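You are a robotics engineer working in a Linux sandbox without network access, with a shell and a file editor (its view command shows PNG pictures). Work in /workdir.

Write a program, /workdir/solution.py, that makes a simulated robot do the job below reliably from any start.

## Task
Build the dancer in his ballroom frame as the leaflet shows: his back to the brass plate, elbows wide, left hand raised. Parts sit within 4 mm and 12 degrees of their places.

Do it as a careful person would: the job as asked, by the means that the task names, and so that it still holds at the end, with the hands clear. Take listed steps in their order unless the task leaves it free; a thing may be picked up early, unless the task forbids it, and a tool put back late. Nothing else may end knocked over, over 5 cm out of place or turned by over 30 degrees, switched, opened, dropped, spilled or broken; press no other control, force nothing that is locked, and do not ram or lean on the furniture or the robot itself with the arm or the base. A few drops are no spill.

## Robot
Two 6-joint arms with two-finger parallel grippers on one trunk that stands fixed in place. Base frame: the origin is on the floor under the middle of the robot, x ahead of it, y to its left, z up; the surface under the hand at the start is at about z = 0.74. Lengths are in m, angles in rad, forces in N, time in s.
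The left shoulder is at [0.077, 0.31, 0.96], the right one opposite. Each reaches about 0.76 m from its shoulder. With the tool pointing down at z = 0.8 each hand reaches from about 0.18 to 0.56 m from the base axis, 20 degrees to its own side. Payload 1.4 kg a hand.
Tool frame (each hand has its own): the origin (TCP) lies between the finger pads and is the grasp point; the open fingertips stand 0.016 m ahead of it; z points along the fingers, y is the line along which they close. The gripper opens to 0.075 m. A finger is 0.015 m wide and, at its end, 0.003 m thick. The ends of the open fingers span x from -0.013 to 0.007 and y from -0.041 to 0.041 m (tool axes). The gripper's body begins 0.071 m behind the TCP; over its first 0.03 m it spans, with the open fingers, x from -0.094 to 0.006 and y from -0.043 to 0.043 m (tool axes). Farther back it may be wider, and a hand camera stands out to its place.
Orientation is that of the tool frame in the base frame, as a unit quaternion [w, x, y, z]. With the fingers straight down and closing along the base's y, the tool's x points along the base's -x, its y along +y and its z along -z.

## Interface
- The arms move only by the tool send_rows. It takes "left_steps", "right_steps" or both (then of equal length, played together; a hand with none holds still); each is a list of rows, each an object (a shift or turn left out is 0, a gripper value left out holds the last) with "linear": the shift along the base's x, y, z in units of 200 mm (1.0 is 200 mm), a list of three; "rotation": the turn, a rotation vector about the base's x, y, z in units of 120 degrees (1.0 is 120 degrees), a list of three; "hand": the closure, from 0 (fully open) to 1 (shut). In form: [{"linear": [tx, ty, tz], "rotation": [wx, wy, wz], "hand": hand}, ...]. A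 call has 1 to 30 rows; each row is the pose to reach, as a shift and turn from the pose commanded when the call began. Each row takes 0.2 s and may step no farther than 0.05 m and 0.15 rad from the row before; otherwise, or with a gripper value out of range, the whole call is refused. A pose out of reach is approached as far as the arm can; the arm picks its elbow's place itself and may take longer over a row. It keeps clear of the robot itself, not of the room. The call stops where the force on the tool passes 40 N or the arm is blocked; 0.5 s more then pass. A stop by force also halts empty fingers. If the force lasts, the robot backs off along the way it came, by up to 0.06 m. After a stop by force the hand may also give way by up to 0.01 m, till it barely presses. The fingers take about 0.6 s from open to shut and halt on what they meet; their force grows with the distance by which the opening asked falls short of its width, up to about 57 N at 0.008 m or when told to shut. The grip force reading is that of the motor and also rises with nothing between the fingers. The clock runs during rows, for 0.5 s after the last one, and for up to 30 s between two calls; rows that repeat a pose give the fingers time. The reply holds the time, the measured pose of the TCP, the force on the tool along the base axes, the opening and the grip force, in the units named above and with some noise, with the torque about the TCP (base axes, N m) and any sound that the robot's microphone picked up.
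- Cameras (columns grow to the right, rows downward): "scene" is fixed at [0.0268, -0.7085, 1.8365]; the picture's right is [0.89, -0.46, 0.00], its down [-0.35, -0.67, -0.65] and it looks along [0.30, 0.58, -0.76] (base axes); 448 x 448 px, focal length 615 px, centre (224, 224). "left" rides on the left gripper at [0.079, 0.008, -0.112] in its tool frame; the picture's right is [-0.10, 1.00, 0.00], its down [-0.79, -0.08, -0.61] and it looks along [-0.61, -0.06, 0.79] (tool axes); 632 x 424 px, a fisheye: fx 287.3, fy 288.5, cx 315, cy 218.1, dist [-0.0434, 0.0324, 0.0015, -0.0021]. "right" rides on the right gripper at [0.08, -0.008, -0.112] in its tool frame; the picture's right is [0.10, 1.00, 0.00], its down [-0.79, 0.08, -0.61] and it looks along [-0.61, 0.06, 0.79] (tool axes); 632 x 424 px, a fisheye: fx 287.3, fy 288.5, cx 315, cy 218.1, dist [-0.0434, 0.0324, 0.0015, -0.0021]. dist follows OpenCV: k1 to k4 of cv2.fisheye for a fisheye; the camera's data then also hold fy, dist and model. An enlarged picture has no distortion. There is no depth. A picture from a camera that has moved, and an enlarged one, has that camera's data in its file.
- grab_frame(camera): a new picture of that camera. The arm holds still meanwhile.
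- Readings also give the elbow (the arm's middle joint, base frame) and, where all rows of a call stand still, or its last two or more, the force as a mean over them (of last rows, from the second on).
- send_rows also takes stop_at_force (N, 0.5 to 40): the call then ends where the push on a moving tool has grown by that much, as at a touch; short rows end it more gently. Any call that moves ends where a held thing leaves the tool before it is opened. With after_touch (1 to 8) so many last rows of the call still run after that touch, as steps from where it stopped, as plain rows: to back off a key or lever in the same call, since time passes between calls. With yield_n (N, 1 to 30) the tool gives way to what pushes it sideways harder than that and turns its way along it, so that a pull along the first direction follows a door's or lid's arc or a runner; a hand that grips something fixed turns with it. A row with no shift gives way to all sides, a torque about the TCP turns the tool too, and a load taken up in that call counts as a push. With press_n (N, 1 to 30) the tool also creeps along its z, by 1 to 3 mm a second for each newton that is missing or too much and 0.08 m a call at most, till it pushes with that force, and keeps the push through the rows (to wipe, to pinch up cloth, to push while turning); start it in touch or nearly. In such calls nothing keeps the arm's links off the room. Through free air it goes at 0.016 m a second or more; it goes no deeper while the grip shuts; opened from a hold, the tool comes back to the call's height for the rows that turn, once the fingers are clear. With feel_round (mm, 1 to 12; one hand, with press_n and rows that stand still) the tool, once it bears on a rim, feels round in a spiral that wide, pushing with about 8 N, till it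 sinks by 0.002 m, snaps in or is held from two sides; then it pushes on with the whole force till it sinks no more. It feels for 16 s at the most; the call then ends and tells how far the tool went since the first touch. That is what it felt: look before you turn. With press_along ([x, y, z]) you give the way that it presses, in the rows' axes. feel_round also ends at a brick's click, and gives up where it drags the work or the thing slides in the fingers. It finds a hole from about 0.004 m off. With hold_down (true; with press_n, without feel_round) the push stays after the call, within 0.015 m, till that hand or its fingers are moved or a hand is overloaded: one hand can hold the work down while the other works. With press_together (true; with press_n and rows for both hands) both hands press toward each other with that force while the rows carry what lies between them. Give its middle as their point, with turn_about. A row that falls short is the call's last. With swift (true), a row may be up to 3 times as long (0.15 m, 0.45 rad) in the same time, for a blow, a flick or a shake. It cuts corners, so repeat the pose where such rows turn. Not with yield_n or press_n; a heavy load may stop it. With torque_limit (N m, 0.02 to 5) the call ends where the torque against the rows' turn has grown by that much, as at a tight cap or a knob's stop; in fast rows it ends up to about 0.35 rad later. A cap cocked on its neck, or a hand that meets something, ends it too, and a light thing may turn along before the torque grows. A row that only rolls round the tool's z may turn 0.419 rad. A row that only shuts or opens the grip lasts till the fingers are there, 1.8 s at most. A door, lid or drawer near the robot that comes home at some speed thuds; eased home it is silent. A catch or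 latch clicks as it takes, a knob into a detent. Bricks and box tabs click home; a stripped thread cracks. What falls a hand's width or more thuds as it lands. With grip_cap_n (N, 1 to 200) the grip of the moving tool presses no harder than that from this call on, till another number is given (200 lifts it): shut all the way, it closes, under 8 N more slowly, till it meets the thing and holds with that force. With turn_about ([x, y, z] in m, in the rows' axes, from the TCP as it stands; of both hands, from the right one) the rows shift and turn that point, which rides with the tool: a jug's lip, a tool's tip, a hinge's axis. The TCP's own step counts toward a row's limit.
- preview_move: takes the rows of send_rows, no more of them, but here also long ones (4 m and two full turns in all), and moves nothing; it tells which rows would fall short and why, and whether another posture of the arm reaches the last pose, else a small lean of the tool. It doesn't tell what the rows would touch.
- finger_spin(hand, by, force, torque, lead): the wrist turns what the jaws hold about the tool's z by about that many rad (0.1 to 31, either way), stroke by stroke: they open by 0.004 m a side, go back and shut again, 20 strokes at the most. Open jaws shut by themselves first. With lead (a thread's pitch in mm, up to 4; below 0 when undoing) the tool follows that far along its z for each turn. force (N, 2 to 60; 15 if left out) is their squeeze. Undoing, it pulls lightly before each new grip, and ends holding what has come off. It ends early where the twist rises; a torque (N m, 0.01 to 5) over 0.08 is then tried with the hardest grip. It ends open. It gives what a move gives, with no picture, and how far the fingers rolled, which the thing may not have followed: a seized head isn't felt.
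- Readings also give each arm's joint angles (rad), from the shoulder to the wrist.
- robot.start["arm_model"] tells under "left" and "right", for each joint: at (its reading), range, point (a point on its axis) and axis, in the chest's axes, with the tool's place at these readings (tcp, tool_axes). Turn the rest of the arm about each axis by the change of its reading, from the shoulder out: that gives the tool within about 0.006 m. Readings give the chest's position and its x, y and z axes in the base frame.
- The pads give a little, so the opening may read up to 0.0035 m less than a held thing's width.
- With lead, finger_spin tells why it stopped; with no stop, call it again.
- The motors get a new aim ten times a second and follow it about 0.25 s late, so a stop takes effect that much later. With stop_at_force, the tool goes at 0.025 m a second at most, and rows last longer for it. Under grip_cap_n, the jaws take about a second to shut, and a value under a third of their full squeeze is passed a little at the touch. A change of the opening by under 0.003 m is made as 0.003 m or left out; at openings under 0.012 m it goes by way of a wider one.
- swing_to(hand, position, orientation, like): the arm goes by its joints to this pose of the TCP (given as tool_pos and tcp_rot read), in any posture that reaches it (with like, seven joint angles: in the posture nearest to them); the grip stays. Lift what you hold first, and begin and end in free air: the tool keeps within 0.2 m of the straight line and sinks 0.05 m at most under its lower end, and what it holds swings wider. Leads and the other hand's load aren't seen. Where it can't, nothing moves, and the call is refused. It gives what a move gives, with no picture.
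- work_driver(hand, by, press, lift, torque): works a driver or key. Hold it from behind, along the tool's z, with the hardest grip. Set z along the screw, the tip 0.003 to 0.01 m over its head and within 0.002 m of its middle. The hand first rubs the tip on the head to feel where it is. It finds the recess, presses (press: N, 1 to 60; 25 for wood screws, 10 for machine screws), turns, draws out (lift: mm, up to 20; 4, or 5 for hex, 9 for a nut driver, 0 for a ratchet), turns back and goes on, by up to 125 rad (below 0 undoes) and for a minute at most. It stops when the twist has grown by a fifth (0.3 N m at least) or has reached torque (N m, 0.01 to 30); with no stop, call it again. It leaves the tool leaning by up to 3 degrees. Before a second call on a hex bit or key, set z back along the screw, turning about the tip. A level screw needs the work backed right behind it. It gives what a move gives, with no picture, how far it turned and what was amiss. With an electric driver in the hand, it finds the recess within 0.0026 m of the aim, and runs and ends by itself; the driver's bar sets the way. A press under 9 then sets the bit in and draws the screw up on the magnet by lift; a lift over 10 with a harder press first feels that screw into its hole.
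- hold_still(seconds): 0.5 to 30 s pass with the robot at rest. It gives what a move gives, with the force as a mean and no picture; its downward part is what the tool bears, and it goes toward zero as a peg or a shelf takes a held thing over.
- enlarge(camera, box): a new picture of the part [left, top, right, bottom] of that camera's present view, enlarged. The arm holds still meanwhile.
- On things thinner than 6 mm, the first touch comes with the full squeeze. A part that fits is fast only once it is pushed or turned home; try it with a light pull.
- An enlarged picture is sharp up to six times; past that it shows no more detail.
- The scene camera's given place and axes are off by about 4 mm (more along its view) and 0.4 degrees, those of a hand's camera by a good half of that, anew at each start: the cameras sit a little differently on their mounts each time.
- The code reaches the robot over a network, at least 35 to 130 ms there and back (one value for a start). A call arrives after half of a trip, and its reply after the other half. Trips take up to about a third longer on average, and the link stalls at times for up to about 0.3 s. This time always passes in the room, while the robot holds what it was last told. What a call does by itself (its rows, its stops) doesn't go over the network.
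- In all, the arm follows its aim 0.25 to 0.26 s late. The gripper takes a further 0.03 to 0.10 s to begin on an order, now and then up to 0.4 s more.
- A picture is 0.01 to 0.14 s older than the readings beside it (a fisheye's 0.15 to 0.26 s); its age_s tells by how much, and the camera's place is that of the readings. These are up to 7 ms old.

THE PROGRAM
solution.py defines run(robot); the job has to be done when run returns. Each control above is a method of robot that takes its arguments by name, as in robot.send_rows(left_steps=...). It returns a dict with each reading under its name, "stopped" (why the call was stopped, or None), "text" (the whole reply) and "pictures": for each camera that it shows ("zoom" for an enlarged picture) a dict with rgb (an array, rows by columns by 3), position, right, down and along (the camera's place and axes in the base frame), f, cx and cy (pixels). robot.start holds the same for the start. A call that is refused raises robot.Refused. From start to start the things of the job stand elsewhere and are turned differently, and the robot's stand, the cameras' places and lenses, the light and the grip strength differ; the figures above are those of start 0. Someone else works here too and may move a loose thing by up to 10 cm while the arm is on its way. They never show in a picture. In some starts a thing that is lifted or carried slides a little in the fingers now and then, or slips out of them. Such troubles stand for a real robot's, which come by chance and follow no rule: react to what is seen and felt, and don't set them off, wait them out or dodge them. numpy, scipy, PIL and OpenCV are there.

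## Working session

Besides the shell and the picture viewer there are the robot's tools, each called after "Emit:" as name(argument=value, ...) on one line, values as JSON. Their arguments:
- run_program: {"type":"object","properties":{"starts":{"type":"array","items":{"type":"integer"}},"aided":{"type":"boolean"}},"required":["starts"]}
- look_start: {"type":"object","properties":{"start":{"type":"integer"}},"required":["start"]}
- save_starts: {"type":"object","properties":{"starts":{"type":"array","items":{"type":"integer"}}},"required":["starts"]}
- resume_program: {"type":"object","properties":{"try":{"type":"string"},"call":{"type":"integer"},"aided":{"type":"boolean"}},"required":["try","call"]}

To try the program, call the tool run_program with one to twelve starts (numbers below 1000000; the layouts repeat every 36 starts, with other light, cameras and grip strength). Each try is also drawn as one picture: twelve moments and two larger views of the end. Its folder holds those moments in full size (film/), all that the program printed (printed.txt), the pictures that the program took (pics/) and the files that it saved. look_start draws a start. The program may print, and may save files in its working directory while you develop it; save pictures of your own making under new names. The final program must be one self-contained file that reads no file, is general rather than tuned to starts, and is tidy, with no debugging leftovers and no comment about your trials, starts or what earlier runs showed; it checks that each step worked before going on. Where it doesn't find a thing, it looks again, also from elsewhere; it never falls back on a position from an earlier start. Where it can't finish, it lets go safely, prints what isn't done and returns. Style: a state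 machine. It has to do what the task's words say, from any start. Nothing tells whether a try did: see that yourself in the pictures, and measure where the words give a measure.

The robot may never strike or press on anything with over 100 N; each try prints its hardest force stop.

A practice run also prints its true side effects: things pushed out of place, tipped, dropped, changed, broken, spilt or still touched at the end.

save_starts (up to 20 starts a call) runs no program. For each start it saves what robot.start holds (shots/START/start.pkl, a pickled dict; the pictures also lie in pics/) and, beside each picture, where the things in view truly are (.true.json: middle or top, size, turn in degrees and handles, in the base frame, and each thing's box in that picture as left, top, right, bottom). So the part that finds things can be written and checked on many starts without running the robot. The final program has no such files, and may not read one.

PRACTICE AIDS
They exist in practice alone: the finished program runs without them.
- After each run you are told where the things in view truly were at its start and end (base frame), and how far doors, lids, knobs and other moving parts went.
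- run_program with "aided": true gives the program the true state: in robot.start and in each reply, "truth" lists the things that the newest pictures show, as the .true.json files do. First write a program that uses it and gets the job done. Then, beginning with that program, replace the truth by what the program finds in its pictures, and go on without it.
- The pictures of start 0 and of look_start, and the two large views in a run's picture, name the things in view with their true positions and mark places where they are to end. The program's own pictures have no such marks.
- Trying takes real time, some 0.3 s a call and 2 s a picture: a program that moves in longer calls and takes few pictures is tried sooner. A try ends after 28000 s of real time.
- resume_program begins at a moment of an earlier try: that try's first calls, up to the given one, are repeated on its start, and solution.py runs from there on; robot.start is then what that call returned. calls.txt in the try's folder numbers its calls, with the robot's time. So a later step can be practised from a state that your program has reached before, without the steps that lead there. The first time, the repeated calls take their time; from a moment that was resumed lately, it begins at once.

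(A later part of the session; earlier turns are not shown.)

```bash
cd /workdir; cat runs/044_start32/printed.txt; tail -150 runs/044_start32/calls.txt | cut -c1-220
```

```text
left shoe: seated
right shoe: seated
left shin: seated
right shin: seated
left thigh: the right arm refused a move: row 2 steps farther than a row can; nothing moved
left thigh: the right arm refused a move: row 2 steps farther than a row can; nothing moved
left thigh: the right arm refused a move: row 2 steps farther than a row can; nothing moved
left thigh: the right arm refused a move: row 2 steps farther than a row can; nothing moved
left thigh: the right arm refused a move: row 2 steps farther than a row can; nothing moved
left thigh: the right arm refused a move: row 2 steps farther than a row can; nothing moved
left thigh: the right arm refused a move: row 2 steps farther than a row can; nothing moved
left thigh: the right arm refused a move: row 2 steps farther than a row can; nothing moved
left thigh: the right arm refused a move: row 2 steps farther than a row can; nothing moved
left thigh: the right arm refused a move: row 2 steps farther than a row can; nothing moved
left thigh: the right arm refused a move: row 2 steps farther than a row can; nothing moved
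left thigh: the right arm refused a move: row 2 steps farther than a row can; nothing moved
left thigh: the right arm refused a move: row 2 steps farther than a row can; nothing moved
left thigh: the right arm refused a move: row 2 steps farther than a row can; nothing moved
left thigh: the right arm refused a move: row 2 steps farther than a row can; nothing moved
left thigh: the right arm refused a move: row 2 steps farther than a row can; nothing moved
Not done: left thigh, right thigh, pelvis, lower waist ring, upper waist ring, chest, left scapula, right scapula, left upper arm, right upper arm, raised forearm, level forearm, raised hand, level hand, neck ring, head
535 797.1 s send_rows
536 801.1 s send_rows
537 805.1 s send_rows
538 809.1 s send_rows
539 813.0 s send_rows
540 817.0 s send_rows
541 821.0 s send_rows
542 824.2 s send_rows
543 825.3 s hold_still
544 825.4 s enlarge
545 825.5 s enlarge
546 826.8 s send_rows
547 831.0 s send_rows
548 832.1 s hold_still
549 832.2 s enlarge
550 832.3 s enlarge
551 839.0 s send_rows
552 839.8 s send_rows
553 843.8 s send_rows
554 844.9 s hold_still
555 845.0 s grab_frame
556 848.3 s send_rows
557 850.2 s send_rows
558 851.3 s hold_still
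559 851.4 s grab_frame
560 851.6 s enlarge
561 851.8 s enlarge
562 856.0 s send_rows
563 859.2 s send_rows
564 860.3 s hold_still
565 860.4 s enlarge
566 860.5 s enlarge
567 864.3 s send_rows
568 866.1 s send_rows
569 867.2 s hold_still
570 867.3 s enlarge
571 867.4 s enlarge
572 867.7 s grab_frame
573 867.8 s grab_frame
574 872.2 s send_rows
575 873.3 s hold_still
576 873.4 s grab_frame
577 873.5 s grab_frame
578 874.8 s send_rows
579 875.9 s hold_still
580 876.0 s enlarge
581 876.0 s enlarge
582 879.9 s send_rows
583 881.0 s hold_still
584 881.1 s grab_frame
585 881.4 s enlarge
586 881.5 s enlarge
587 886.8 s send_rows
588 890.0 s send_rows
589 895.2 s send_rows
590 896.3 s hold_still
591 896.4 s grab_frame
592 899.8 s send_rows
593 905.9 s send_rows
594 907.0 s hold_still
595 907.0 s grab_frame
596 907.4 s enlarge
597 907.5 s enlarge
598 911.0 s send_rows
599 912.1 s hold_still
600 912.2 s enlarge
601 912.3 s enlarge
602 915.8 s send_rows
603 916.9 s hold_still
604 917.0 s enlarge
605 917.1 s enlarge
606 921.5 s send_rows
607 922.6 s hold_still
608 922.7 s enlarge
609 922.8 s enlarge
610 924.2 s send_rows
611 928.2 s send_rows
612 930.4 s send_rows
613 934.4 s send_rows
614 937.0 s send_rows
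615 941.0 s send_rows
616 943.1 s send_rows
617 947.1 s send_rows
618 951.1 s send_rows
619 955.1 s send_rows
620 959.1 s send_rows
621 963.1 s send_rows
622 967.1 s send_rows
623 971.1 s send_rows
624 974.3 s send_rows
625 975.4 s hold_still
626 975.5 s enlarge
627 975.6 s enlarge
628 976.9 s send_rows
629 980.9 s send_rows
630 982.0 s hold_still
631 982.1 s enlarge
632 982.2 s enlarge
633 1015.4 s send_rows
634 1016.4 s send_rows
635 1021.4 s send_rows
636 1022.5 s hold_still
637 1022.5 s grab_frame
638 1026.0 s send_rows
639 1030.8 s send_rows
640 1031.9 s hold_still
641 1032.0 s grab_frame
642 1032.2 s enlarge
643 1032.2 s enlarge
644 1036.4 s send_rows
645 1037.5 s hold_still
646 1037.6 s enlarge
647 1037.7 s enlarge
648 1041.7 s send_rows
649 1042.7 s send_rows
650 1046.9 s send_rows
651 1048.0 s hold_still
652 1048.1 s enlarge
653 1048.2 s enlarge
654 1049.3 s send_rows
655 1050.3 s send_rows
656 1051.2 s send_rows
657 1052.1 s send_rows
658 1053.0 s send_rows
659 1053.9 s send_rows
660 1054.9 s send_rows
661 1055.8 s send_rows
662 1056.8 s send_rows
663 1057.7 s send_rows
664 1058.6 s send_rows
665 1059.5 s send_rows
666 1060.5 s send_rows
667 1061.4 s send_rows
668 1062.3 s send_rows
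669 1071.5 s send_rows
670 1078.7 s send_rows
671 1080.3 s send_rows
672 1087.6 s send_rows
673 1088.8 s send_rows
674 1089.8 s hold_still
675 1089.9 s grab_frame
676 1093.8 s send_rows
677 1094.8 s hold_still
678 1094.9 s enlarge
679 1098.8 s send_rows
680 1102.4 s send_rows
681 1103.4 s send_rows
682 1107.6 s send_rows
683 1111.2 s send_rows
684 1116.8 s send_rows
```

```bash
cd /workdir; cat dev/l_job.py
```

```text
from k_plan import *


# ---------------------------------------------------------------- the job

MOST_SETBACKS, MOST_GRIPS, MOST_SEARCHES, MOST_REVIEWS = 15, 20, 3, 4    # for one step; the reviews for the whole job
TILTS = np.array([(0, 0, 0), (1, 0, 0), (-1, 0, 0), (0, 1, 0), (0, -1, 0), (0, 0, 0)]) * 1.5 * DEG


class Job:
    """A state machine. Each state does one thing, checks it, and gives the next state."""

    def __init__(self, robot):
        self.room = Room(robot)
        self.finder, self.planner = Finder(self.room), Planner(self.room)
        self.built, self.part, self.plan = {}, None, None
        self.at_peg, self.reviewed, self.reviews = False, False, 0
        self.take_up(STEPS[0])

    def run(self):
        state = self.survey
        while state:
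            state = self.advance(state)

    def advance(self, state):
        try:
            return state()
        except (Setback, ArithmeticError, LookupError, ValueError) as setback:
            print(f'{self.step.name}: {setback}')
            if not isinstance(setback,Setback): import traceback,sys;traceback.print_exc(file=sys.stdout) #DBG
            self.setbacks += 1
            return self.recover if self.setbacks <= MOST_SETBACKS else self.finish

    # ------------------------------------------------------------ helpers

    @property
    def arm(self):
        return self.plan.arm

    @property
    def bearer(self):
        return self.built.get(self.step.bearer, self.room.plinth)

    @property
    def seat(self):
        return self.bearer.pose @ self.plan.goal

    @property
    def depth(self):
        """How far the mouth of the hole is below the tip of the peg."""
        return self.step.length - self.off_seat()[2]

    def take_up(self, step):
        self.step, self.avoid = step, []
        self.setbacks = self.grips = self.searches = self.looks = self.tamps = 0

    def tool_at(self, height, aside=0, turned=(0, 0, 0)):
        """The tool's pose in which the held part is that high above its seat."""
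        return self.seat @ pose(turn(turned), height * EZ + aside) @ inverse(self.part.T)

    def off_seat(self):
        """How the part is shifted and turned from its seat."""
        return twist(inverse(self.seat) @ self.part.pose)

    def has_slid(self):
        shift, angle = gap(inverse(self.part.T), self.plan.hold)
        return shift > 3.5 * MM or angle > 7 * DEG

    def take_stock(self, arm):
        before = self.room.plinth.pose
        self.finder.take_stock(arm, [])
        shift, angle = gap(before, self.room.plinth.pose)
        if shift > 10 * MM or angle > 6 * DEG:
            raise Setback('the plinth has moved')

    def go(self, tool):
        """Takes the working hand to a pose; it looks around before it leaves the open.
        Where it doesn't get there, its grip stays among those to avoid."""
        arm, other = self.arm, self.arm.other
        crossed = (tool - other.tool)[1, 3] * BASE[arm.side][1] < 0
        if not other.held and gap(arm.tool, tool)[0] > 0.1 and (crossed or gap(other.tool, tool)[0] < 0.22):
            self.room.dismiss(other)
        self.avoid.append((arm, self.plan.hold))
        self.room.travel(arm, tool, make_way=not other.held)
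        self.avoid.pop()
        self.take_stock(arm)
        arm.home_in(tool, 2.5 * MM)

    def watch(self, points, work, dislike=None):
        """Sets the other arm's camera to see the points, best from across the working arm's view."""
        room, watcher = self.room, self.arm.other
        own = unit((work[0] @ self.arm.camera)[:3, 3] - points.mean(0))
        dislike = dislike or (lambda ways: 4 * (ways @ own) ** 2 + 2 * np.abs(ways[:, 2] - 0.4))
        if room.visit(watcher, points, 0.26, dislike, work, self.part):
            self.take_stock(watcher)
        else:
            room.park(watcher)

    def watch_part(self, work, dislike=None):
        self.watch(apply(self.part.pose, self.part.shape.skin(self.part.shape.radius / 2)[0]), work, dislike)

    def look(self, point, width):
        """Enlarged pictures of a place from each hand that faces it."""
        return [self.room.snap(arm, point, width) for arm in self.room.arms if arm.faces(point)]

    def look_at_part(self):
        return self.look(self.part.middle, 2.2 * self.part.shape.radius + 30 * MM)

    def near_peg(self, play):
        """The parts of the figure around the peg. They may have given way by the play, where they were touched."""
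        tip = apply(self.seat, self.step.length * EZ)
        near = [thing for thing in self.built.values() if thing is self.bearer or np.linalg.norm(thing.middle - tip) < 0.08]
        for thing in near:
            self.room.belief.loosen(thing, thing.scatter(play, 0.4 * play, 30 * play, 10 * play))
        return near

    def look_at_peg(self, reach, play=0.0):
        """Learns how the held part stands to the figure; gives how well the part fits the pictures."""
        room, part = self.room, self.part
        points = np.concatenate([apply(part.pose, part.shape.hull), [apply(self.seat, (self.step.length - 0.03) * EZ)]])
        middle = (points.min(0) + points.max(0)) / 2
        pictures = self.look(middle, 2 * np.linalg.norm(points - middle, axis=1).max() + 25 * MM)
        room.belief.loosen(part, part.scatter(0.2 * reach, 0.05 * reach, 2 * reach, 6 * reach, self.arm.tool[:3, 1]))
        room.belief.loosen(room.plinth, room.plinth.scatter(0.1 * reach, 0, 0, reach))
        near = self.near_peg(play)
        verdict = room.observe(pictures, [part, room.plinth] + near + self.arm.fingers, reach)
        print('   peg',len(pictures),' '.join(f'{t.kind[:6]}:{v:.2f}' for t,v in verdict.items() if v is not None),'off',self.off_seat()*1000,'hold',twist(inverse(self.plan.hold)@inverse(part.T))*1000) #DBG
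        witnesses = near if verdict[self.bearer] is None else [self.bearer]
        if min(verdict[part] or 0, max((verdict[thing] or 0 for thing in witnesses), default=0)) < 0.35:
            raise Setback('the part or its peg is not where it should be')
        return verdict[part]

    def look_from_both_sides(self, points, distance):
        """Sets both cameras to see the points, from other sides than the present ones."""
        room, middle = self.room, points.mean(0)
        earlier = [unit((arm.tool @ arm.camera)[:3, 3] - middle) for arm in room.arms]
        for arm in room.arms:
            if room.visit(arm, points, distance, lambda ways: 2 * np.abs(ways[:, 2] - 0.35) + crowding(ways, earlier, 0.9), subject=self.part):
                earlier.append(unit((arm.tool @ arm.camera)[:3, 3] - middle))
                self.finder.take_stock(arm, [])

    def feel(self, aside, yaw):
        """Presses the part gently on the peg's tip; gives how deep it got."""
        for force in (1, 2):
            self.arm.press_down(self.tool_at(self.step.length - 2 * MM, aside, yaw * EZ), force, (6 + 4 * force) * MM)
            print('   feel',aside[:2]*1000,'%.1f'%(yaw/DEG),force,(self.off_seat()-np.r_[0,0,self.step.length,0,0,0])*1000) #DBG
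            if not 3.3 * MM < self.depth < ON_PEG:
                break
        return self.depth

    def threaded(self):
        """Whether the hole has found the peg; where it feels so, a look has to bear that out."""
        if self.depth < ON_PEG:
            return False
        self.look_at_peg(4 * MM, 1 * MM)
        return self.depth >= ON_PEG - 0.5 * MM

    def sunk(self):
        """How deep the part may sit on the step's peg, in whatever way; nothing if it is elsewhere."""
        points = apply(inverse(self.bearer.pose @ self.step.seat) @ self.part.pose, self.part.shape.hull)
        low, high = points.min(0), points.max(0)
        return max(self.step.length - low[2], 0) if high.min() > 0 and low[:2].max() < 0 else 0

    def pegged_on(self):
        """The plinth or the mat on whose peg the part may sit, or None."""
        part = self.part
        for stands in self.room.stands:
            if part.shape.depth(apply(inverse(part.pose) @ stands.pose, stands.shape.points)).min() < 0:
                return stands.carrier
        return self.room.plinth if self.sunk() else None

    def shown(self, base):
        """How well a mat or the plinth shows in its place; None if it isn't in view."""
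        room = self.room
        room.belief.loosen(base, base.scatter(1 * MM, 0, 0, 0.005))
        return room.observe([room.snap(arm) for arm in room.arms], [base], 5 * MM, least=0.5)[base]

    def unwedge(self, arm, base):
        """Turns the held part square to its peg, on which the grip may have wedged it."""
        part, axes = self.part, (base.pose if base.kind == 'mat' else self.bearer.pose @ self.step.seat)[:3, :3]
        for _ in range(3):
            seen = self.finder.examine(part, self.look_at_part(), [np.eye(4)])
            goal = pose(axes @ np.round(axes.T @ part.pose[:3, :3]), part.pose[:3, 3])
            print('   unwedge',seen,twist(inverse(goal)@part.pose)*1000) #DBG
            if not seen or not 0.06 < np.linalg.norm(goal - part.pose) / 2 ** 0.5 < 0.3:
                break
            arm.glide(goal @ inverse(part.T), 3 * MM, free=False)

    def draw_off(self, arm, base, height):
        """Lifts a lightly held part off a peg, bit by bit. If the peg's base comes along, it is set back and let go."""
        self.unwedge(arm, base)
        stages = [shifted(arm.tool, rise * EZ) for rise in np.linspace(0, height, int(height / 0.026) + 2)]
        before = self.shown(base)
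        for last, stage in zip(stages, stages[1:]):
            with contextlib.suppress(Setback):
                arm.glide(stage, 4 * MM, free=False)
            after = self.shown(base)
            print('   drawn',base.kind,before,after,(arm.tool-stage)[:3,3]*1000) #DBG
            if gap(arm.tool, stage)[0] > 0.015 or (before and after is not None and after < 0.7 * before - 0.05):
                arm.glide(last, 3 * MM, free=False)
                self.room.assume(self.part, self.part.pose, self.room.mat_near(self.part.middle))
                self.let_go(arm, 8 * MM)
                raise Setback('the part sticks on its peg')
        arm.grip(0)

    def close_on(self, arm, part, hold, force):
        """Shuts the fingers; tells whether they met the part."""
        arm.grip(0, force)
        print('   width %.1f %.1f'%(self.plan.width*1000,arm.opening*1000),'miss',twist(inverse(part.pose@hold)@arm.tool)*1000) #DBG
        snatched = arm.other.held is part and arm.other.opening < EMPTY
        if arm.opening < EMPTY or not (snatched or -6 * MM < arm.opening - self.plan.width < 4 * MM):
            return False
        miss = apply(inverse(arm.tool), (part.pose @ hold)[:3, 3]) * [1, 0, 1]
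        arm.held = part
        self.room.assume(part, arm.tool @ pose(position=miss) @ inverse(hold), arm.hand)
        return True

    def let_go(self, arm, wider):
        arm.held = None
        arm.grip(arm.opening + 1.5 * MM + wider)
        ways = np.array([backed(arm.tool, distance) for distance in np.linspace(BACK_OFF, BACK_OFF / 2, 5)])
        arm.glide(ways[np.append(slack(arm.hand.joints(ways[:-1])) > 0.02, True).argmax()], 8 * MM)

    # ------------------------------------------------------------ states

    def survey(self):
        self.finder.survey()
        return self.seek if self.finder.missing else self.choose

    def choose(self):
        """Takes up the leaflet's next step, with the part that is easiest to bring."""
        step = next((step for step in STEPS if step.name not in self.built), None)
        self.part = self.plan = None
        if step is None:
            return self.finish if self.reviewed or self.reviews >= MOST_REVIEWS else self.review
        if step is not self.step:
            self.take_up(step)
        loose = [part for part in self.room.loose if part.kind == step.kind]
        if not loose or self.room.lost or self.finder.plinth_lost:
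            return self.seek
        plans = list(filter(None, [self.planner.plan(part, step, self.bearer, self.avoid) for part in loose]))
        if not plans:
            self.part = loose[self.setbacks % len(loose)]
            return self.inspect
        self.plan = min(plans, key=lambda plan: plan.cost)
        self.part = self.plan.part
        return self.approach

    def inspect(self):
        """Looks closely at a part that no hand can take as it seems to lie, and forgets it if it isn't there."""
        part = self.part
        self.look_from_both_sides(apply(part.pose, part.shape.skin(part.shape.radius / 2)[0]), 0.24)
        if not self.finder.examine(part, self.look_at_part(), variants(part.kind)) or self.setbacks % 5 == 4:
            self.part = self.room.remove(part)
        raise Setback('no hand could take the part')

    def decide(self):
        """Plans the part's next move from where it is now."""
        plan = self.planner.plan(self.part, self.step, self.bearer, self.avoid)
        if plan is None:
            raise Setback('no way is known to bring the part to its peg')
        self.plan = plan
        if self.grips > MOST_GRIPS:
            return self.finish
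        if self.arm.held is not self.part:
            return self.approach
        return {'seat': self.carry, 'table': self.put_down, 'air': self.offer}[plan.way]

    def approach(self):
        """Brings the open hand before the part, and looks at it closely."""
        room, arm, part = self.room, self.arm, self.part
        tool = part.pose @ self.plan.hold
        room.withdraw(arm)
        arm.grip(self.plan.opening)
        self.go(backed(tool, BACK_OFF))
        if not room.holder(part):
            self.watch_part([tool, backed(tool, BACK_OFF), shifted(tool, LIFT * EZ)])
        if not self.finder.examine(part, self.look_at_part(), variants(part.kind)):
            self.part = part if room.holder(part) else room.remove(part)
            raise Setback('the part is not where it was')
        shift, angle = gap(tool, part.pose @ self.plan.hold)
        if shift < 6 * MM and angle < 10 * DEG:
            return self.take
        self.grips += 0.5
        return self.decide

    def take(self):
        """Closes the fingers on the part, and frees it from the table or from the other hand."""
        room, arm, part, plan = self.room, self.arm, self.part, self.plan
        giver = room.holder(part)
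        self.grips += 1
        self.avoid.append((arm, plan.hold))
        arm.home_in(backed(part.pose @ plan.hold, 16 * MM), 2 * MM)
        if (room.observe(self.look_at_part(), [part] + arm.fingers, 3 * MM)[part] or 1) < 0.3:
            raise Setback('the part has moved')
        tool, base, sunk = part.pose @ plan.hold, None if giver else self.pegged_on(), self.sunk()
        arm.home_in(backed(tool, 16 * MM), 2 * MM)
        arm.glide(tool, 4 * MM, free=False)
        if gap(arm.tool, tool)[0] > 2.5 * MM:
            arm.glide(shifted(tool, ((tool - arm.tool)[:3, 3] / 2).clip(-2 * MM, 2 * MM)), 4 * MM, free=False)
        if gap(arm.tool, tool)[0] > 7 * MM:
            raise Setback('the hand does not get to the part')
        if not self.close_on(arm, part, plan.hold, LIGHT_GRIP if base else FULL_GRIP):
            self.let_go(arm, max(plan.opening - arm.opening, 6 * MM))
            raise Setback('the fingers missed the part')
        if giver:
            self.let_go(giver, 8 * MM)
        elif base:
            self.draw_off(arm, base, LIFT + sunk)
        else:
            arm.glide(shifted(arm.tool, LIFT * EZ), 5 * MM)
        return self.gauge

    def gauge(self):
        """Measures how the part sits in the fingers."""
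        part = self.part
        if not self.arm.other.faces(part.middle):
            self.watch_part([self.arm.tool])
        pictures = self.look_at_part()
        seen = self.finder.examine(part, pictures, variants(part.kind))
        if seen and part.kind in ROUND and hole_turn(part.shape, part.pose, pictures) is None:
            self.watch_part([self.arm.tool], lambda ways: 6 * (0.8 - np.abs(ways @ part.pose[:3, 2])).clip(0))
            seen = self.finder.examine(part, self.look_at_part(), variants(part.kind))
        if not seen:
            raise Setback('the part is not to be seen in the fingers')
        return self.decide

    def put_down(self):
        """Sets the part on a free place of the table."""
        room, arm, part = self.room, self.arm, self.part
        self.go(shifted(self.plan.goal, LIFT * EZ) @ inverse(part.T))
        room.belief.loosen(part, part.scatter(*GRIP_PLAY, arm.tool[:3, 1]))
        room.observe(self.look_at_part(), [part] + arm.fingers, 4 * MM)
        arm.glide(shifted(self.plan.goal, (self.plan.release + 4 * MM) * EZ) @ inverse(part.T))
        arm.glide(shifted(self.plan.goal, (self.plan.release - 1.5 * MM) * EZ) @ inverse(part.T), 2 * MM, free=False)
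        print('   down',twist(inverse(self.plan.goal)@part.pose)*1000) #DBG
        room.assume(part, self.plan.goal, room.mat_near(part.middle))
        self.let_go(arm, 11 * MM)
        return self.decide if part.kind == self.step.kind and self.step.name not in self.built else self.choose

    def offer(self):
        """Holds the part out for the other hand."""
        self.grips += 0.5
        self.room.dismiss(self.arm.other)
        self.go(self.plan.goal @ inverse(self.part.T))
        return self.decide

    def carry(self):
        """Brings the part above its peg."""
        step, plan = self.step, self.plan
        self.go(self.tool_at(step.length + STAND_OFF))
        work = [self.tool_at(step.length + h) for h in (3 * MM, STAND_OFF)] + [backed(self.tool_at(plan.release), d) for d in (0, BACK_OFF)]
        self.watch(apply(self.seat, np.concatenate([ring(square(0.006), step.length + h) for h in (-0.006, 0.002, 0.008)])), work)
        if self.look_at_peg(6 * MM) < 0.7:
            self.finder.examine(self.part, self.look_at_part(), [np.eye(4)])
        return self.gauge if self.has_slid() else self.align

    def align(self):
        """Brings the hole just above the peg's tip, till a look no longer tells anything new."""
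        self.at_peg = True
        for height in (9 * MM, 3.5 * MM, 3.5 * MM, 3.5 * MM):
            self.arm.glide(self.tool_at(self.step.length + height), 5 * MM)
            before = self.off_seat()
            print('   glided',before*1000) #DBG
            self.look_at_peg(3 * MM)
            news = self.off_seat() - before
            if height < 5 * MM and np.linalg.norm(news[:3]) < 0.7 * MM and np.linalg.norm(news[3:]) < 2 * DEG:
                break
        return self.thread

    def thread(self):
        """Lowers the hole over the peg's tip. Where the part lands on the tip, it feels around for the hole;
        where the tip enters but the square doesn't, it turns the part a little each way."""
        arm, length = self.arm, self.step.length
        for radius, turns in ((2 * MM, 3), (3.2 * MM, 8), (1.5 * MM, 8)):
            arm.home_in(self.tool_at(length + 3.5 * MM), 1.2 * MM, 3 * MM)
            arm.glide(self.tool_at(length - 6.5 * MM), 1.5 * MM, free=False)
            print('   tap',(self.off_seat()-np.r_[0,0,self.step.length,0,0,0])*1000) #DBG
            if self.threaded():
                return self.lower
            places, depths = np.append([np.zeros(3)], ring(oval(radius, radius, count=9 if radius > 2 * MM else 6), 0), 0), []
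            for aside in places:
                depths.append(self.feel(aside, 0))
                if depths[-1] > min(min(depths) + 1.4 * MM, 3 * MM):
                    break
            for yaw in np.outer((1, -1), np.arange(1, turns + 1)).ravel() * 1.5 * DEG:
                if self.threaded():
                    return self.lower
                self.feel(places[np.argmax(depths)], yaw)
            if self.threaded():
                return self.lower
            arm.glide(self.tool_at(length + 3.5 * MM), 3 * MM)
            self.look_at_peg(4 * MM, 1 * MM)
        self.avoid.append((arm, self.plan.hold))
        raise Setback('the hole does not find the peg')

    def lower(self):
        """Guides the part down its peg in a light grip, in which it can set itself straight, and lets go.
        Where the part sticks, it is pressed and rocked."""
        room, arm, part, plan = self.room, self.arm, self.part, self.plan
        off = self.off_seat()
        if np.linalg.norm(off[:2]) > 3.5 * MM:
            raise Setback('the part went beside its peg')
        part.put(self.seat @ untwist(off * [0, 0, 1, 1, 1, 0]), arm.hand)
        arm.grip(0, LIGHT_GRIP)
        print('   light %.1f %.1f'%(arm.opening*1000,arm.robot.last[arm.side+'_gripper_force'])) #DBG
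        for tilt in TILTS:
            while (height := self.off_seat()[2]) > plan.release + 1 * MM:
                aim = max(height - 18 * MM, plan.release - 4 * MM)
                arm.glide(self.tool_at(aim), 4 * MM, free=False)
                print('   lowered',self.off_seat()*1000) #DBG
                if self.off_seat()[2] > (height + max(aim, 0)) / 2:
                    break
            if (height := self.off_seat()[2]) < plan.release + 1.5 * MM:
                break
            arm.press_down(self.tool_at(height, turned=tilt), 2.5, height - plan.release + 8 * MM)
            print('   pressed',self.off_seat()*1000) #DBG
        arm.glide(self.tool_at(max(self.off_seat()[2] - 1 * MM, 0)), 4 * MM, free=False)
        slides = np.arange(3 * MM, min(off[2] - self.off_seat()[2] + 3 * MM, 20 * MM), 3 * MM)
        self.finder.examine(part, self.look_at_part(), pose(position=np.outer(slides, EZ)))
        print('   before letting go',self.off_seat()*1000) #DBG
        if self.depth < ON_PEG - 1.5 * MM:
            raise Setback('the part has slid in the fingers instead of down its peg')
        room.assume(part, self.seat, room.plinth)
        self.looks = self.tamps = 0
        self.let_go(arm, 6 * MM)
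        return self.verify

    def verify(self):
        """Checks that the part sits on its seat; if in doubt, it looks again from elsewhere."""
        room, part, length = self.room, self.part, self.step.length
        room.belief.loosen(room.plinth, room.plinth.scatter(1.5 * MM, 0, 0, 0.02))
        self.near_peg(1 * MM)
        figure, reach = [room.plinth] + list(self.built.values()), length * bool(self.looks)
        room.assume(part, self.seat, room.plinth)
        if self.looks or not any(arm.faces(part.middle) for arm in room.arms):
            self.look_from_both_sides(apply(self.seat, part.shape.skin(part.shape.radius / 2)[0]), 0.22)
        pictures = self.look(part.middle + reach / 2 * EZ, 2.2 * part.shape.radius + reach + 45 * MM)
        room.observe(pictures, figure, 5 * MM)
        moves = [pose(position=height * EZ) for height in np.arange(0, max(reach, 9 * MM), 4 * MM)]
        moves += [pose(turn(axis * angle), (length - 2 * MM) * EZ) for axis in around(angles=range(0, 360, 45)) for angle in (0.2, 0.5) if reach]
        seen = self.finder.examine(part, pictures, moves)
        off = self.off_seat()
        aside, turned = np.linalg.norm(off[:2]), np.linalg.norm(off[3:])
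        print('   verify',seen,off*1000) #DBG
        if seen and aside < 3 * MM and turned < 10 * DEG and -4 * MM < off[2] < 2.5 * MM:
            # Later seats are reckoned from this part, so a symmetric one counts as turned the leaflet's way.
            part.put(shifted(self.bearer.pose @ self.step.seat, off[2] * EZ), room.plinth)
            room.belief.restart(part, part.scatter(*SEAT_PLAY))
            room.observe(pictures, figure + [part], 2 * MM)
            print('   seated',self.off_seat()*1000,'on plinth',twist(part.T)*1000) #DBG
            self.built[self.step.name], self.at_peg, self.reviewed = part, False, False
            print(f'{self.step.name}: seated')
            return self.choose
        self.looks += 1
        if self.looks < (2 if seen else 3):
            return self.verify
        if seen and aside < 4 * MM and turned < 20 * DEG and self.depth > 3 * MM and self.tamps < 4:
            return self.tamp
        self.at_peg = False
        if seen:
            room.assume(part, part.pose, room.table)
        else:
            self.part = room.remove(part)
        raise Setback('the part does not sit on its seat')

    def tamp(self):
        """Pushes a part that has stuck on its peg down with the shut fingertips."""
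        room, part, height = self.room, self.part, max(self.off_seat()[2], 0)
        self.looks, self.tamps = 1, self.tamps + 1
        if found := self.planner.tamping(part, height):
            arm = self.plan.arm = found[0]
            touch = found[1]
            room.withdraw(arm)
            arm.grip(0, LIGHT_GRIP)
            before = [backed(shifted(part.pose @ touch, 5 * MM * EZ), distance) for distance in (0, BACK_OFF)]
            self.go(before[1])
            self.watch_part(before)
            for distance in (12 * MM, 0):
                room.observe(self.look_at_part(), [part, room.plinth] + self.near_peg(0) + arm.fingers, 4 * MM)
                arm.home_in(backed(shifted(part.pose @ touch, 5 * MM * EZ), distance), 1 * MM, 4 * MM)
            arm.glide(shifted(part.pose @ touch, -(height + min(self.tamps, 3) * 2 * MM) * EZ), 1.5 * MM, free=False)
            print('   tamped',twist(inverse(part.pose)@arm.tool@inverse(touch))*1000,height*1000) #DBG
            arm.glide(before[0], 3 * MM, free=False)
            arm.glide(before[1])
        return self.verify

    def review(self):
        """Looks the figure over, and takes up again the steps whose parts have come off."""
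        room = self.room
        self.reviews += 1
        figure = [room.plinth] + list(self.built.values())
        points = np.concatenate([apply(thing.pose, thing.shape.hull[::6]) for thing in figure[-10:]])
        self.look_from_both_sides(points, 0.3)
        middle = (points.min(0) + points.max(0)) / 2
        verdict = room.observe(self.look(middle, 2 * np.linalg.norm(points - middle, axis=1).max() + 0.04), figure, 5 * MM, 100)
        print('   review',' '.join(f'{t.kind[:12]}:{v:.2f}' for t,v in verdict.items() if v is not None)) #DBG
        self.reviewed = True
        for step in reversed(STEPS):
            part = self.built.get(step.name)
            if part and (verdict[part] or 1) < 0.25 and not any(later.name in self.built and later.locks(step) for later in STEPS):
                print(f'the {step.name} has come off')
                room.remove(self.built.pop(step.name))
        return self.choose

    def recover(self):
        """Frees the hands after a setback, and finds out what they still hold."""
        room = self.room
        if room.plinth is None:
            return self.survey if self.finder.missing == KIT else self.choose
        for arm in room.arms:
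            if arm.held:
                arm.grip(0, LIGHT_GRIP if self.at_peg else FULL_GRIP)
            if arm.held and arm.opening < EMPTY:
                part, arm.held = arm.held, None
                if self.at_peg:
                    room.assume(part, self.seat, room.plinth)
                else:
                    self.part = room.remove(part)
            elif arm.held and self.at_peg:
                self.draw_off(arm, room.plinth, max(self.depth + STAND_OFF, 0))
                self.at_peg = False
        holder = self.part and room.holder(self.part)
        for arm in room.arms:
            room.withdraw(arm)
            if arm is not holder and not self.at_peg:
                room.dismiss(arm)
        if self.at_peg:
            return self.verify
        if holder:
            self.finder.look_at_plinth(holder.other)
            self.plan.arm = holder
            return self.gauge if self.setbacks % 3 and not self.finder.plinth_lost else self.set_aside
        return self.review if self.built and self.setbacks % 4 == 0 else self.choose

    def set_aside(self):
        """Puts the part down, to begin its step afresh."""
        self.plan = self.planner.leave(self.part) or self.plan
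        return self.put_down if self.plan.way == 'table' else self.gauge

    def seek(self):
        """Looks for what has gone astray: first around where it was last, then all over the table."""
        room, finder = self.room, self.finder
        places = [apply(inverse(room.table.T), place)[:2] for place in room.lost] + [np.zeros(2)] * finder.plinth_lost
        for place in places:
            if finder.missing or finder.plinth_lost:
                finder.comb(place - 0.14, place + 0.14)
        if finder.missing or finder.plinth_lost:
            self.searches += 1
            finder.comb(*WHOLE_AREA)
        room.lost = []
        return self.choose if self.searches < MOST_SEARCHES or not (finder.missing or finder.plinth_lost) else self.finish

    def finish(self):
        """Leaves the hands empty and clear, and tells what isn't done."""
        room = self.room
        for arm in room.arms * 2:
            try:
                if arm.held and arm.opening > EMPTY and (plan := self.planner.leave(arm.held)):
                    self.part, self.plan = arm.held, plan
                    self.put_down()
                room.dismiss(arm)
            except Setback as setback:
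                print(f'while clearing the hands: {setback}')
        undone = [step.name for step in STEPS if step.name not in self.built]
        print('Not done: ' + ', '.join(undone) if undone else 'The dancer is built.')
```

```bash
cd /workdir; cat dev/a_geom.py; cat dev/pc.py; ls runs/044_start32/ ; ls runs/044_start32/pics | tail -30; tail -20 runs/044_start32/calls.txt
```

```text
import contextlib
import copy
import functools
import time

import cv2
import numpy as np
from scipy import ndimage
from scipy.linalg import block_diag
from scipy.sparse import csr_matrix
from scipy.sparse.csgraph import dijkstra
from scipy.spatial import ConvexHull, cKDTree
from scipy.spatial.transform import Rotation

cv2.setNumThreads(1)
MM = 0.001
DEG = np.pi / 180
EX, EY, EZ = np.eye(3)


# ---------------------------------------------------------------- poses (4 x 4 matrices)

def unit(v):
    v = np.asarray(v, float)
    return v / (np.linalg.norm(v, axis=-1, keepdims=True) + 1e-12)


def cross(a, b):
    a, b = np.asarray(a), np.asarray(b)
    return a[..., [1, 2, 0]] * b[..., [2, 0, 1]] - a[..., [2, 0, 1]] * b[..., [1, 2, 0]]


def turn(vector):
    """Rotation matrices of rotation vectors."""
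    vector = np.asarray(vector, float)
    if vector.ndim == 1:
        return cv2.Rodrigues(vector)[0]
    return Rotation.from_rotvec(vector).as_matrix()


def turn_vector(matrix):
    return Rotation.from_matrix(matrix).as_rotvec()


def pose(rotation=None, position=(0, 0, 0)):
    rotation = np.eye(3) if rotation is None else np.asarray(rotation, float)
    position = np.asarray(position, float)
    out = np.zeros(np.broadcast_shapes(rotation.shape[:-2], position.shape[:-1]) + (4, 4))
    out[..., :3, :3] = rotation
    out[..., :3, 3] = position
    out[..., 3, 3] = 1
    return out


def inverse(T):
    back = np.swapaxes(T[..., :3, :3], -1, -2)
    return pose(back, -(back @ T[..., :3, 3:])[..., 0])


def apply(T, points):
    points = np.asarray(points, float)
    if T.ndim == 2:
        return points @ T[:3, :3].T + T[:3, 3]
    return points @ np.swapaxes(T[..., :3, :3], -1, -2) + T[..., None, :3, 3]


def shifted(T, offset):
    out = T.copy()
    out[..., :3, 3] += offset
    return out


def gap(A, B):
    """Distance and angle between two poses."""
    cosine = (np.einsum('...ij,...ij->...', A[..., :3, :3], B[..., :3, :3]) - 1) / 2
    return np.linalg.norm(A[..., :3, 3] - B[..., :3, 3], axis=-1), np.arccos(np.clip(cosine, -1, 1))


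def between(A, B, share):
    """Poses that share of the way from A to B."""
    share = np.asarray(share, float)[..., None]
    return pose(turn(turn_vector(B[:3, :3] @ A[:3, :3].T) * share) @ A[:3, :3], A[:3, 3] + (B[:3, 3] - A[:3, 3]) * share)


def grid(*axes):
    """All combinations of the values, one array for each axis."""
    return [values.ravel() for values in np.meshgrid(*axes, indexing='ij')]


def frame(z, x_hint):
    """Rotation with the given z axis and an x axis as near to the hint as can be."""
    z = unit(z)
    y = unit(cross(z, x_hint))
    return np.stack([cross(y, z), y, np.broadcast_to(z, y.shape)], -1)


def about(axis, angle):
    """Rotation matrices about a coordinate axis (0, 1 or 2) for an array of angles."""
    angle = np.asarray(angle, float)
    out = np.zeros(angle.shape + (3, 3))
    i, j = (axis + 1) % 3, (axis + 2) % 3
    out[..., axis, axis] = 1
    out[..., i, i] = out[..., j, j] = np.cos(angle)
    out[..., j, i] = np.sin(angle)
    out[..., i, j] = -np.sin(angle)
    return out


# ---------------------------------------------------------------- arm kinematics
# Joints: base, shoulder, elbow, wrist pitch, wrist yaw, roll. At zero the upper arm stands up
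# and the forearm and the tool point ahead.

BASE = {'left': np.array([0.06, 0.3, 0.96]), 'right': np.array([0.06, -0.3, 0.96])}
JOINT_AXES = (2, 1, 1, 1, 2, 0)
JOINT_OFFSETS = np.array([[0, 0, 0], [0.02, 0, 0], [0, 0, 0.264], [0.245, 0, 0.06], [0.074, 0, 0], [0, 0, 0]])
FLANGE_TO_TOOL = pose([[0, 0, 1], [0, 1, 0], [-1, 0, 0]], [0.1663, 0, -0.044])
JOINT_LOW = np.array([-2.2, -1.536, -1.536, -1.536, -1.536, -2.059])
JOINT_HIGH = np.array([2.2, 2.059, 1.483, 1.536, 1.536, 2.059])


def links(side, q):
    """Poses of the six links and of the tool for joint angles of shape (..., 6)."""
    q = np.asarray(q, float)
    T = pose(position=BASE[side])
    out = []
    for j in range(6):
        T = T @ pose(about(JOINT_AXES[j], q[..., j]), JOINT_OFFSETS[j])
        out.append(T)
    return out + [T @ FLANGE_TO_TOOL]


def forward(side, q):
    return links(side, q)[-1]


def solve_joints(side, T):
    """Joint angles for tool poses; the elbow is stretched where a pose is out of reach."""
    flange = T @ inverse(FLANGE_TO_TOOL)
    wrist = flange[..., :3, 3] - BASE[side]
    base = np.arctan2(wrist[..., 1], wrist[..., 0])
    R = about(2, -base) @ flange[..., :3, :3]
    pitch = np.arctan2(-R[..., 2, 0], R[..., 0, 0])
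    pitch = np.where(pitch < -2, pitch + 2 * np.pi, pitch)
    yaw = np.arcsin(np.clip(R[..., 1, 0], -1, 1))
    roll = np.arctan2(-R[..., 1, 2], R[..., 1, 1])
    r = np.hypot(wrist[..., 0], wrist[..., 1]) - 0.02 - 0.074 * np.cos(pitch)
    z = wrist[..., 2] + 0.074 * np.sin(pitch)
    upper, fore = 0.264, np.hypot(0.245, 0.06)
    cosine = (r * r + z * z - upper ** 2 - fore ** 2) / (2 * upper * fore)
    bend = np.arccos(np.clip(cosine, -1, 1))
    shoulder = np.arctan2(r, z) - np.arctan2(fore * np.sin(bend), upper + fore * np.cos(bend))
    elbow = bend - np.arctan2(0.245, 0.06)
    return np.stack([base, shoulder, elbow, pitch - shoulder - elbow, yaw, roll], -1)


def slack(q):
    """How far (rad) joint angles keep from the joints' limits and from a stretched elbow."""
    stretch = (q[..., 2] + np.arctan2(0.245, 0.06) - 0.3) / 2
    return np.minimum(np.minimum(q - JOINT_LOW, JOINT_HIGH - q).min(-1), stretch)


def jacobian(side, q, point):
    """Motion (shift, then turn) of a point that rides on the hand, for each joint."""
    frames = links(side, q)
    axes = np.array([frames[j][:3, JOINT_AXES[j]] for j in range(6)])
    origins = np.array([frames[j][:3, 3] for j in range(6)])
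    return np.vstack([cross(axes, point - origins).T, axes.T])
"""pc.py RUN call... -> pics/t.png with the program's own pictures at those calls"""
import sys,glob,cv2,numpy as np
def find(run,n):
    L=[l.split() for l in open(f'/workdir/runs/{run}/calls.txt')]
    calls=[int(l[0]) for l in L if l and l[0].isdigit() and l[-1] in('grab_frame','enlarge')]
    fs=[f for f in sorted(glob.glob(f'/workdir/runs/{run}/pics/*.png'),key=lambda f:int(f.split('/')[-1].split('_')[0])) if '/000_' not in f]
    return dict(zip(calls[::-1],fs[::-1]))[n]
if __name__=='__main__':
    ims=[]
    for a in sys.argv[1:]:
        if 'start' in a: run=a;continue
        f=find(run,int(a));print(f);i=cv2.imread(f);s=min(632/i.shape[1],424/i.shape[0]);i=cv2.resize(i,None,fx=s,fy=s,interpolation=cv2.INTER_AREA)
        i=np.pad(i,((0,424-i.shape[0]),(0,632-i.shape[1]),(0,0)));cv2.putText(i,run[-7:]+' '+a,(3,14),0,0.5,(0,255,255),1);ims.append(i)
    if len(ims)>1 and len(ims)%2: ims.append(ims[0]*0)
    cv2.imwrite('/workdir/pics/t.png',ims[0] if len(ims)==1 else np.vstack([np.hstack(ims[k:k+2]) for k in range(0,len(ims),2)]))
calls.txt
film
film.png
pics
printed.txt
solution.py
659_zoom.json
659_zoom.png
677_zoom.json
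677_zoom.png
678_zoom.json
678_zoom.png
682_zoom.json
682_zoom.png
683_zoom.json
683_zoom.png
689_left.json
689_left.png
693_right.json
693_right.png
694_zoom.json
694_zoom.png
695_zoom.json
695_zoom.png
698_zoom.json
698_zoom.png
699_zoom.json
699_zoom.png
704_zoom.json
704_zoom.png
705_zoom.json
705_zoom.png
745_left.json
745_left.png
748_zoom.json
748_zoom.png
665 1059.5 s send_rows
666 1060.5 s send_rows
667 1061.4 s send_rows
668 1062.3 s send_rows
669 1071.5 s send_rows
670 1078.7 s send_rows
671 1080.3 s send_rows
672 1087.6 s send_rows
673 1088.8 s send_rows
674 1089.8 s hold_still
675 1089.9 s grab_frame
676 1093.8 s send_rows
677 1094.8 s hold_still
678 1094.9 s enlarge
679 1098.8 s send_rows
680 1102.4 s send_rows
681 1103.4 s send_rows
682 1107.6 s send_rows
683 1111.2 s send_rows
684 1116.8 s send_rows
```

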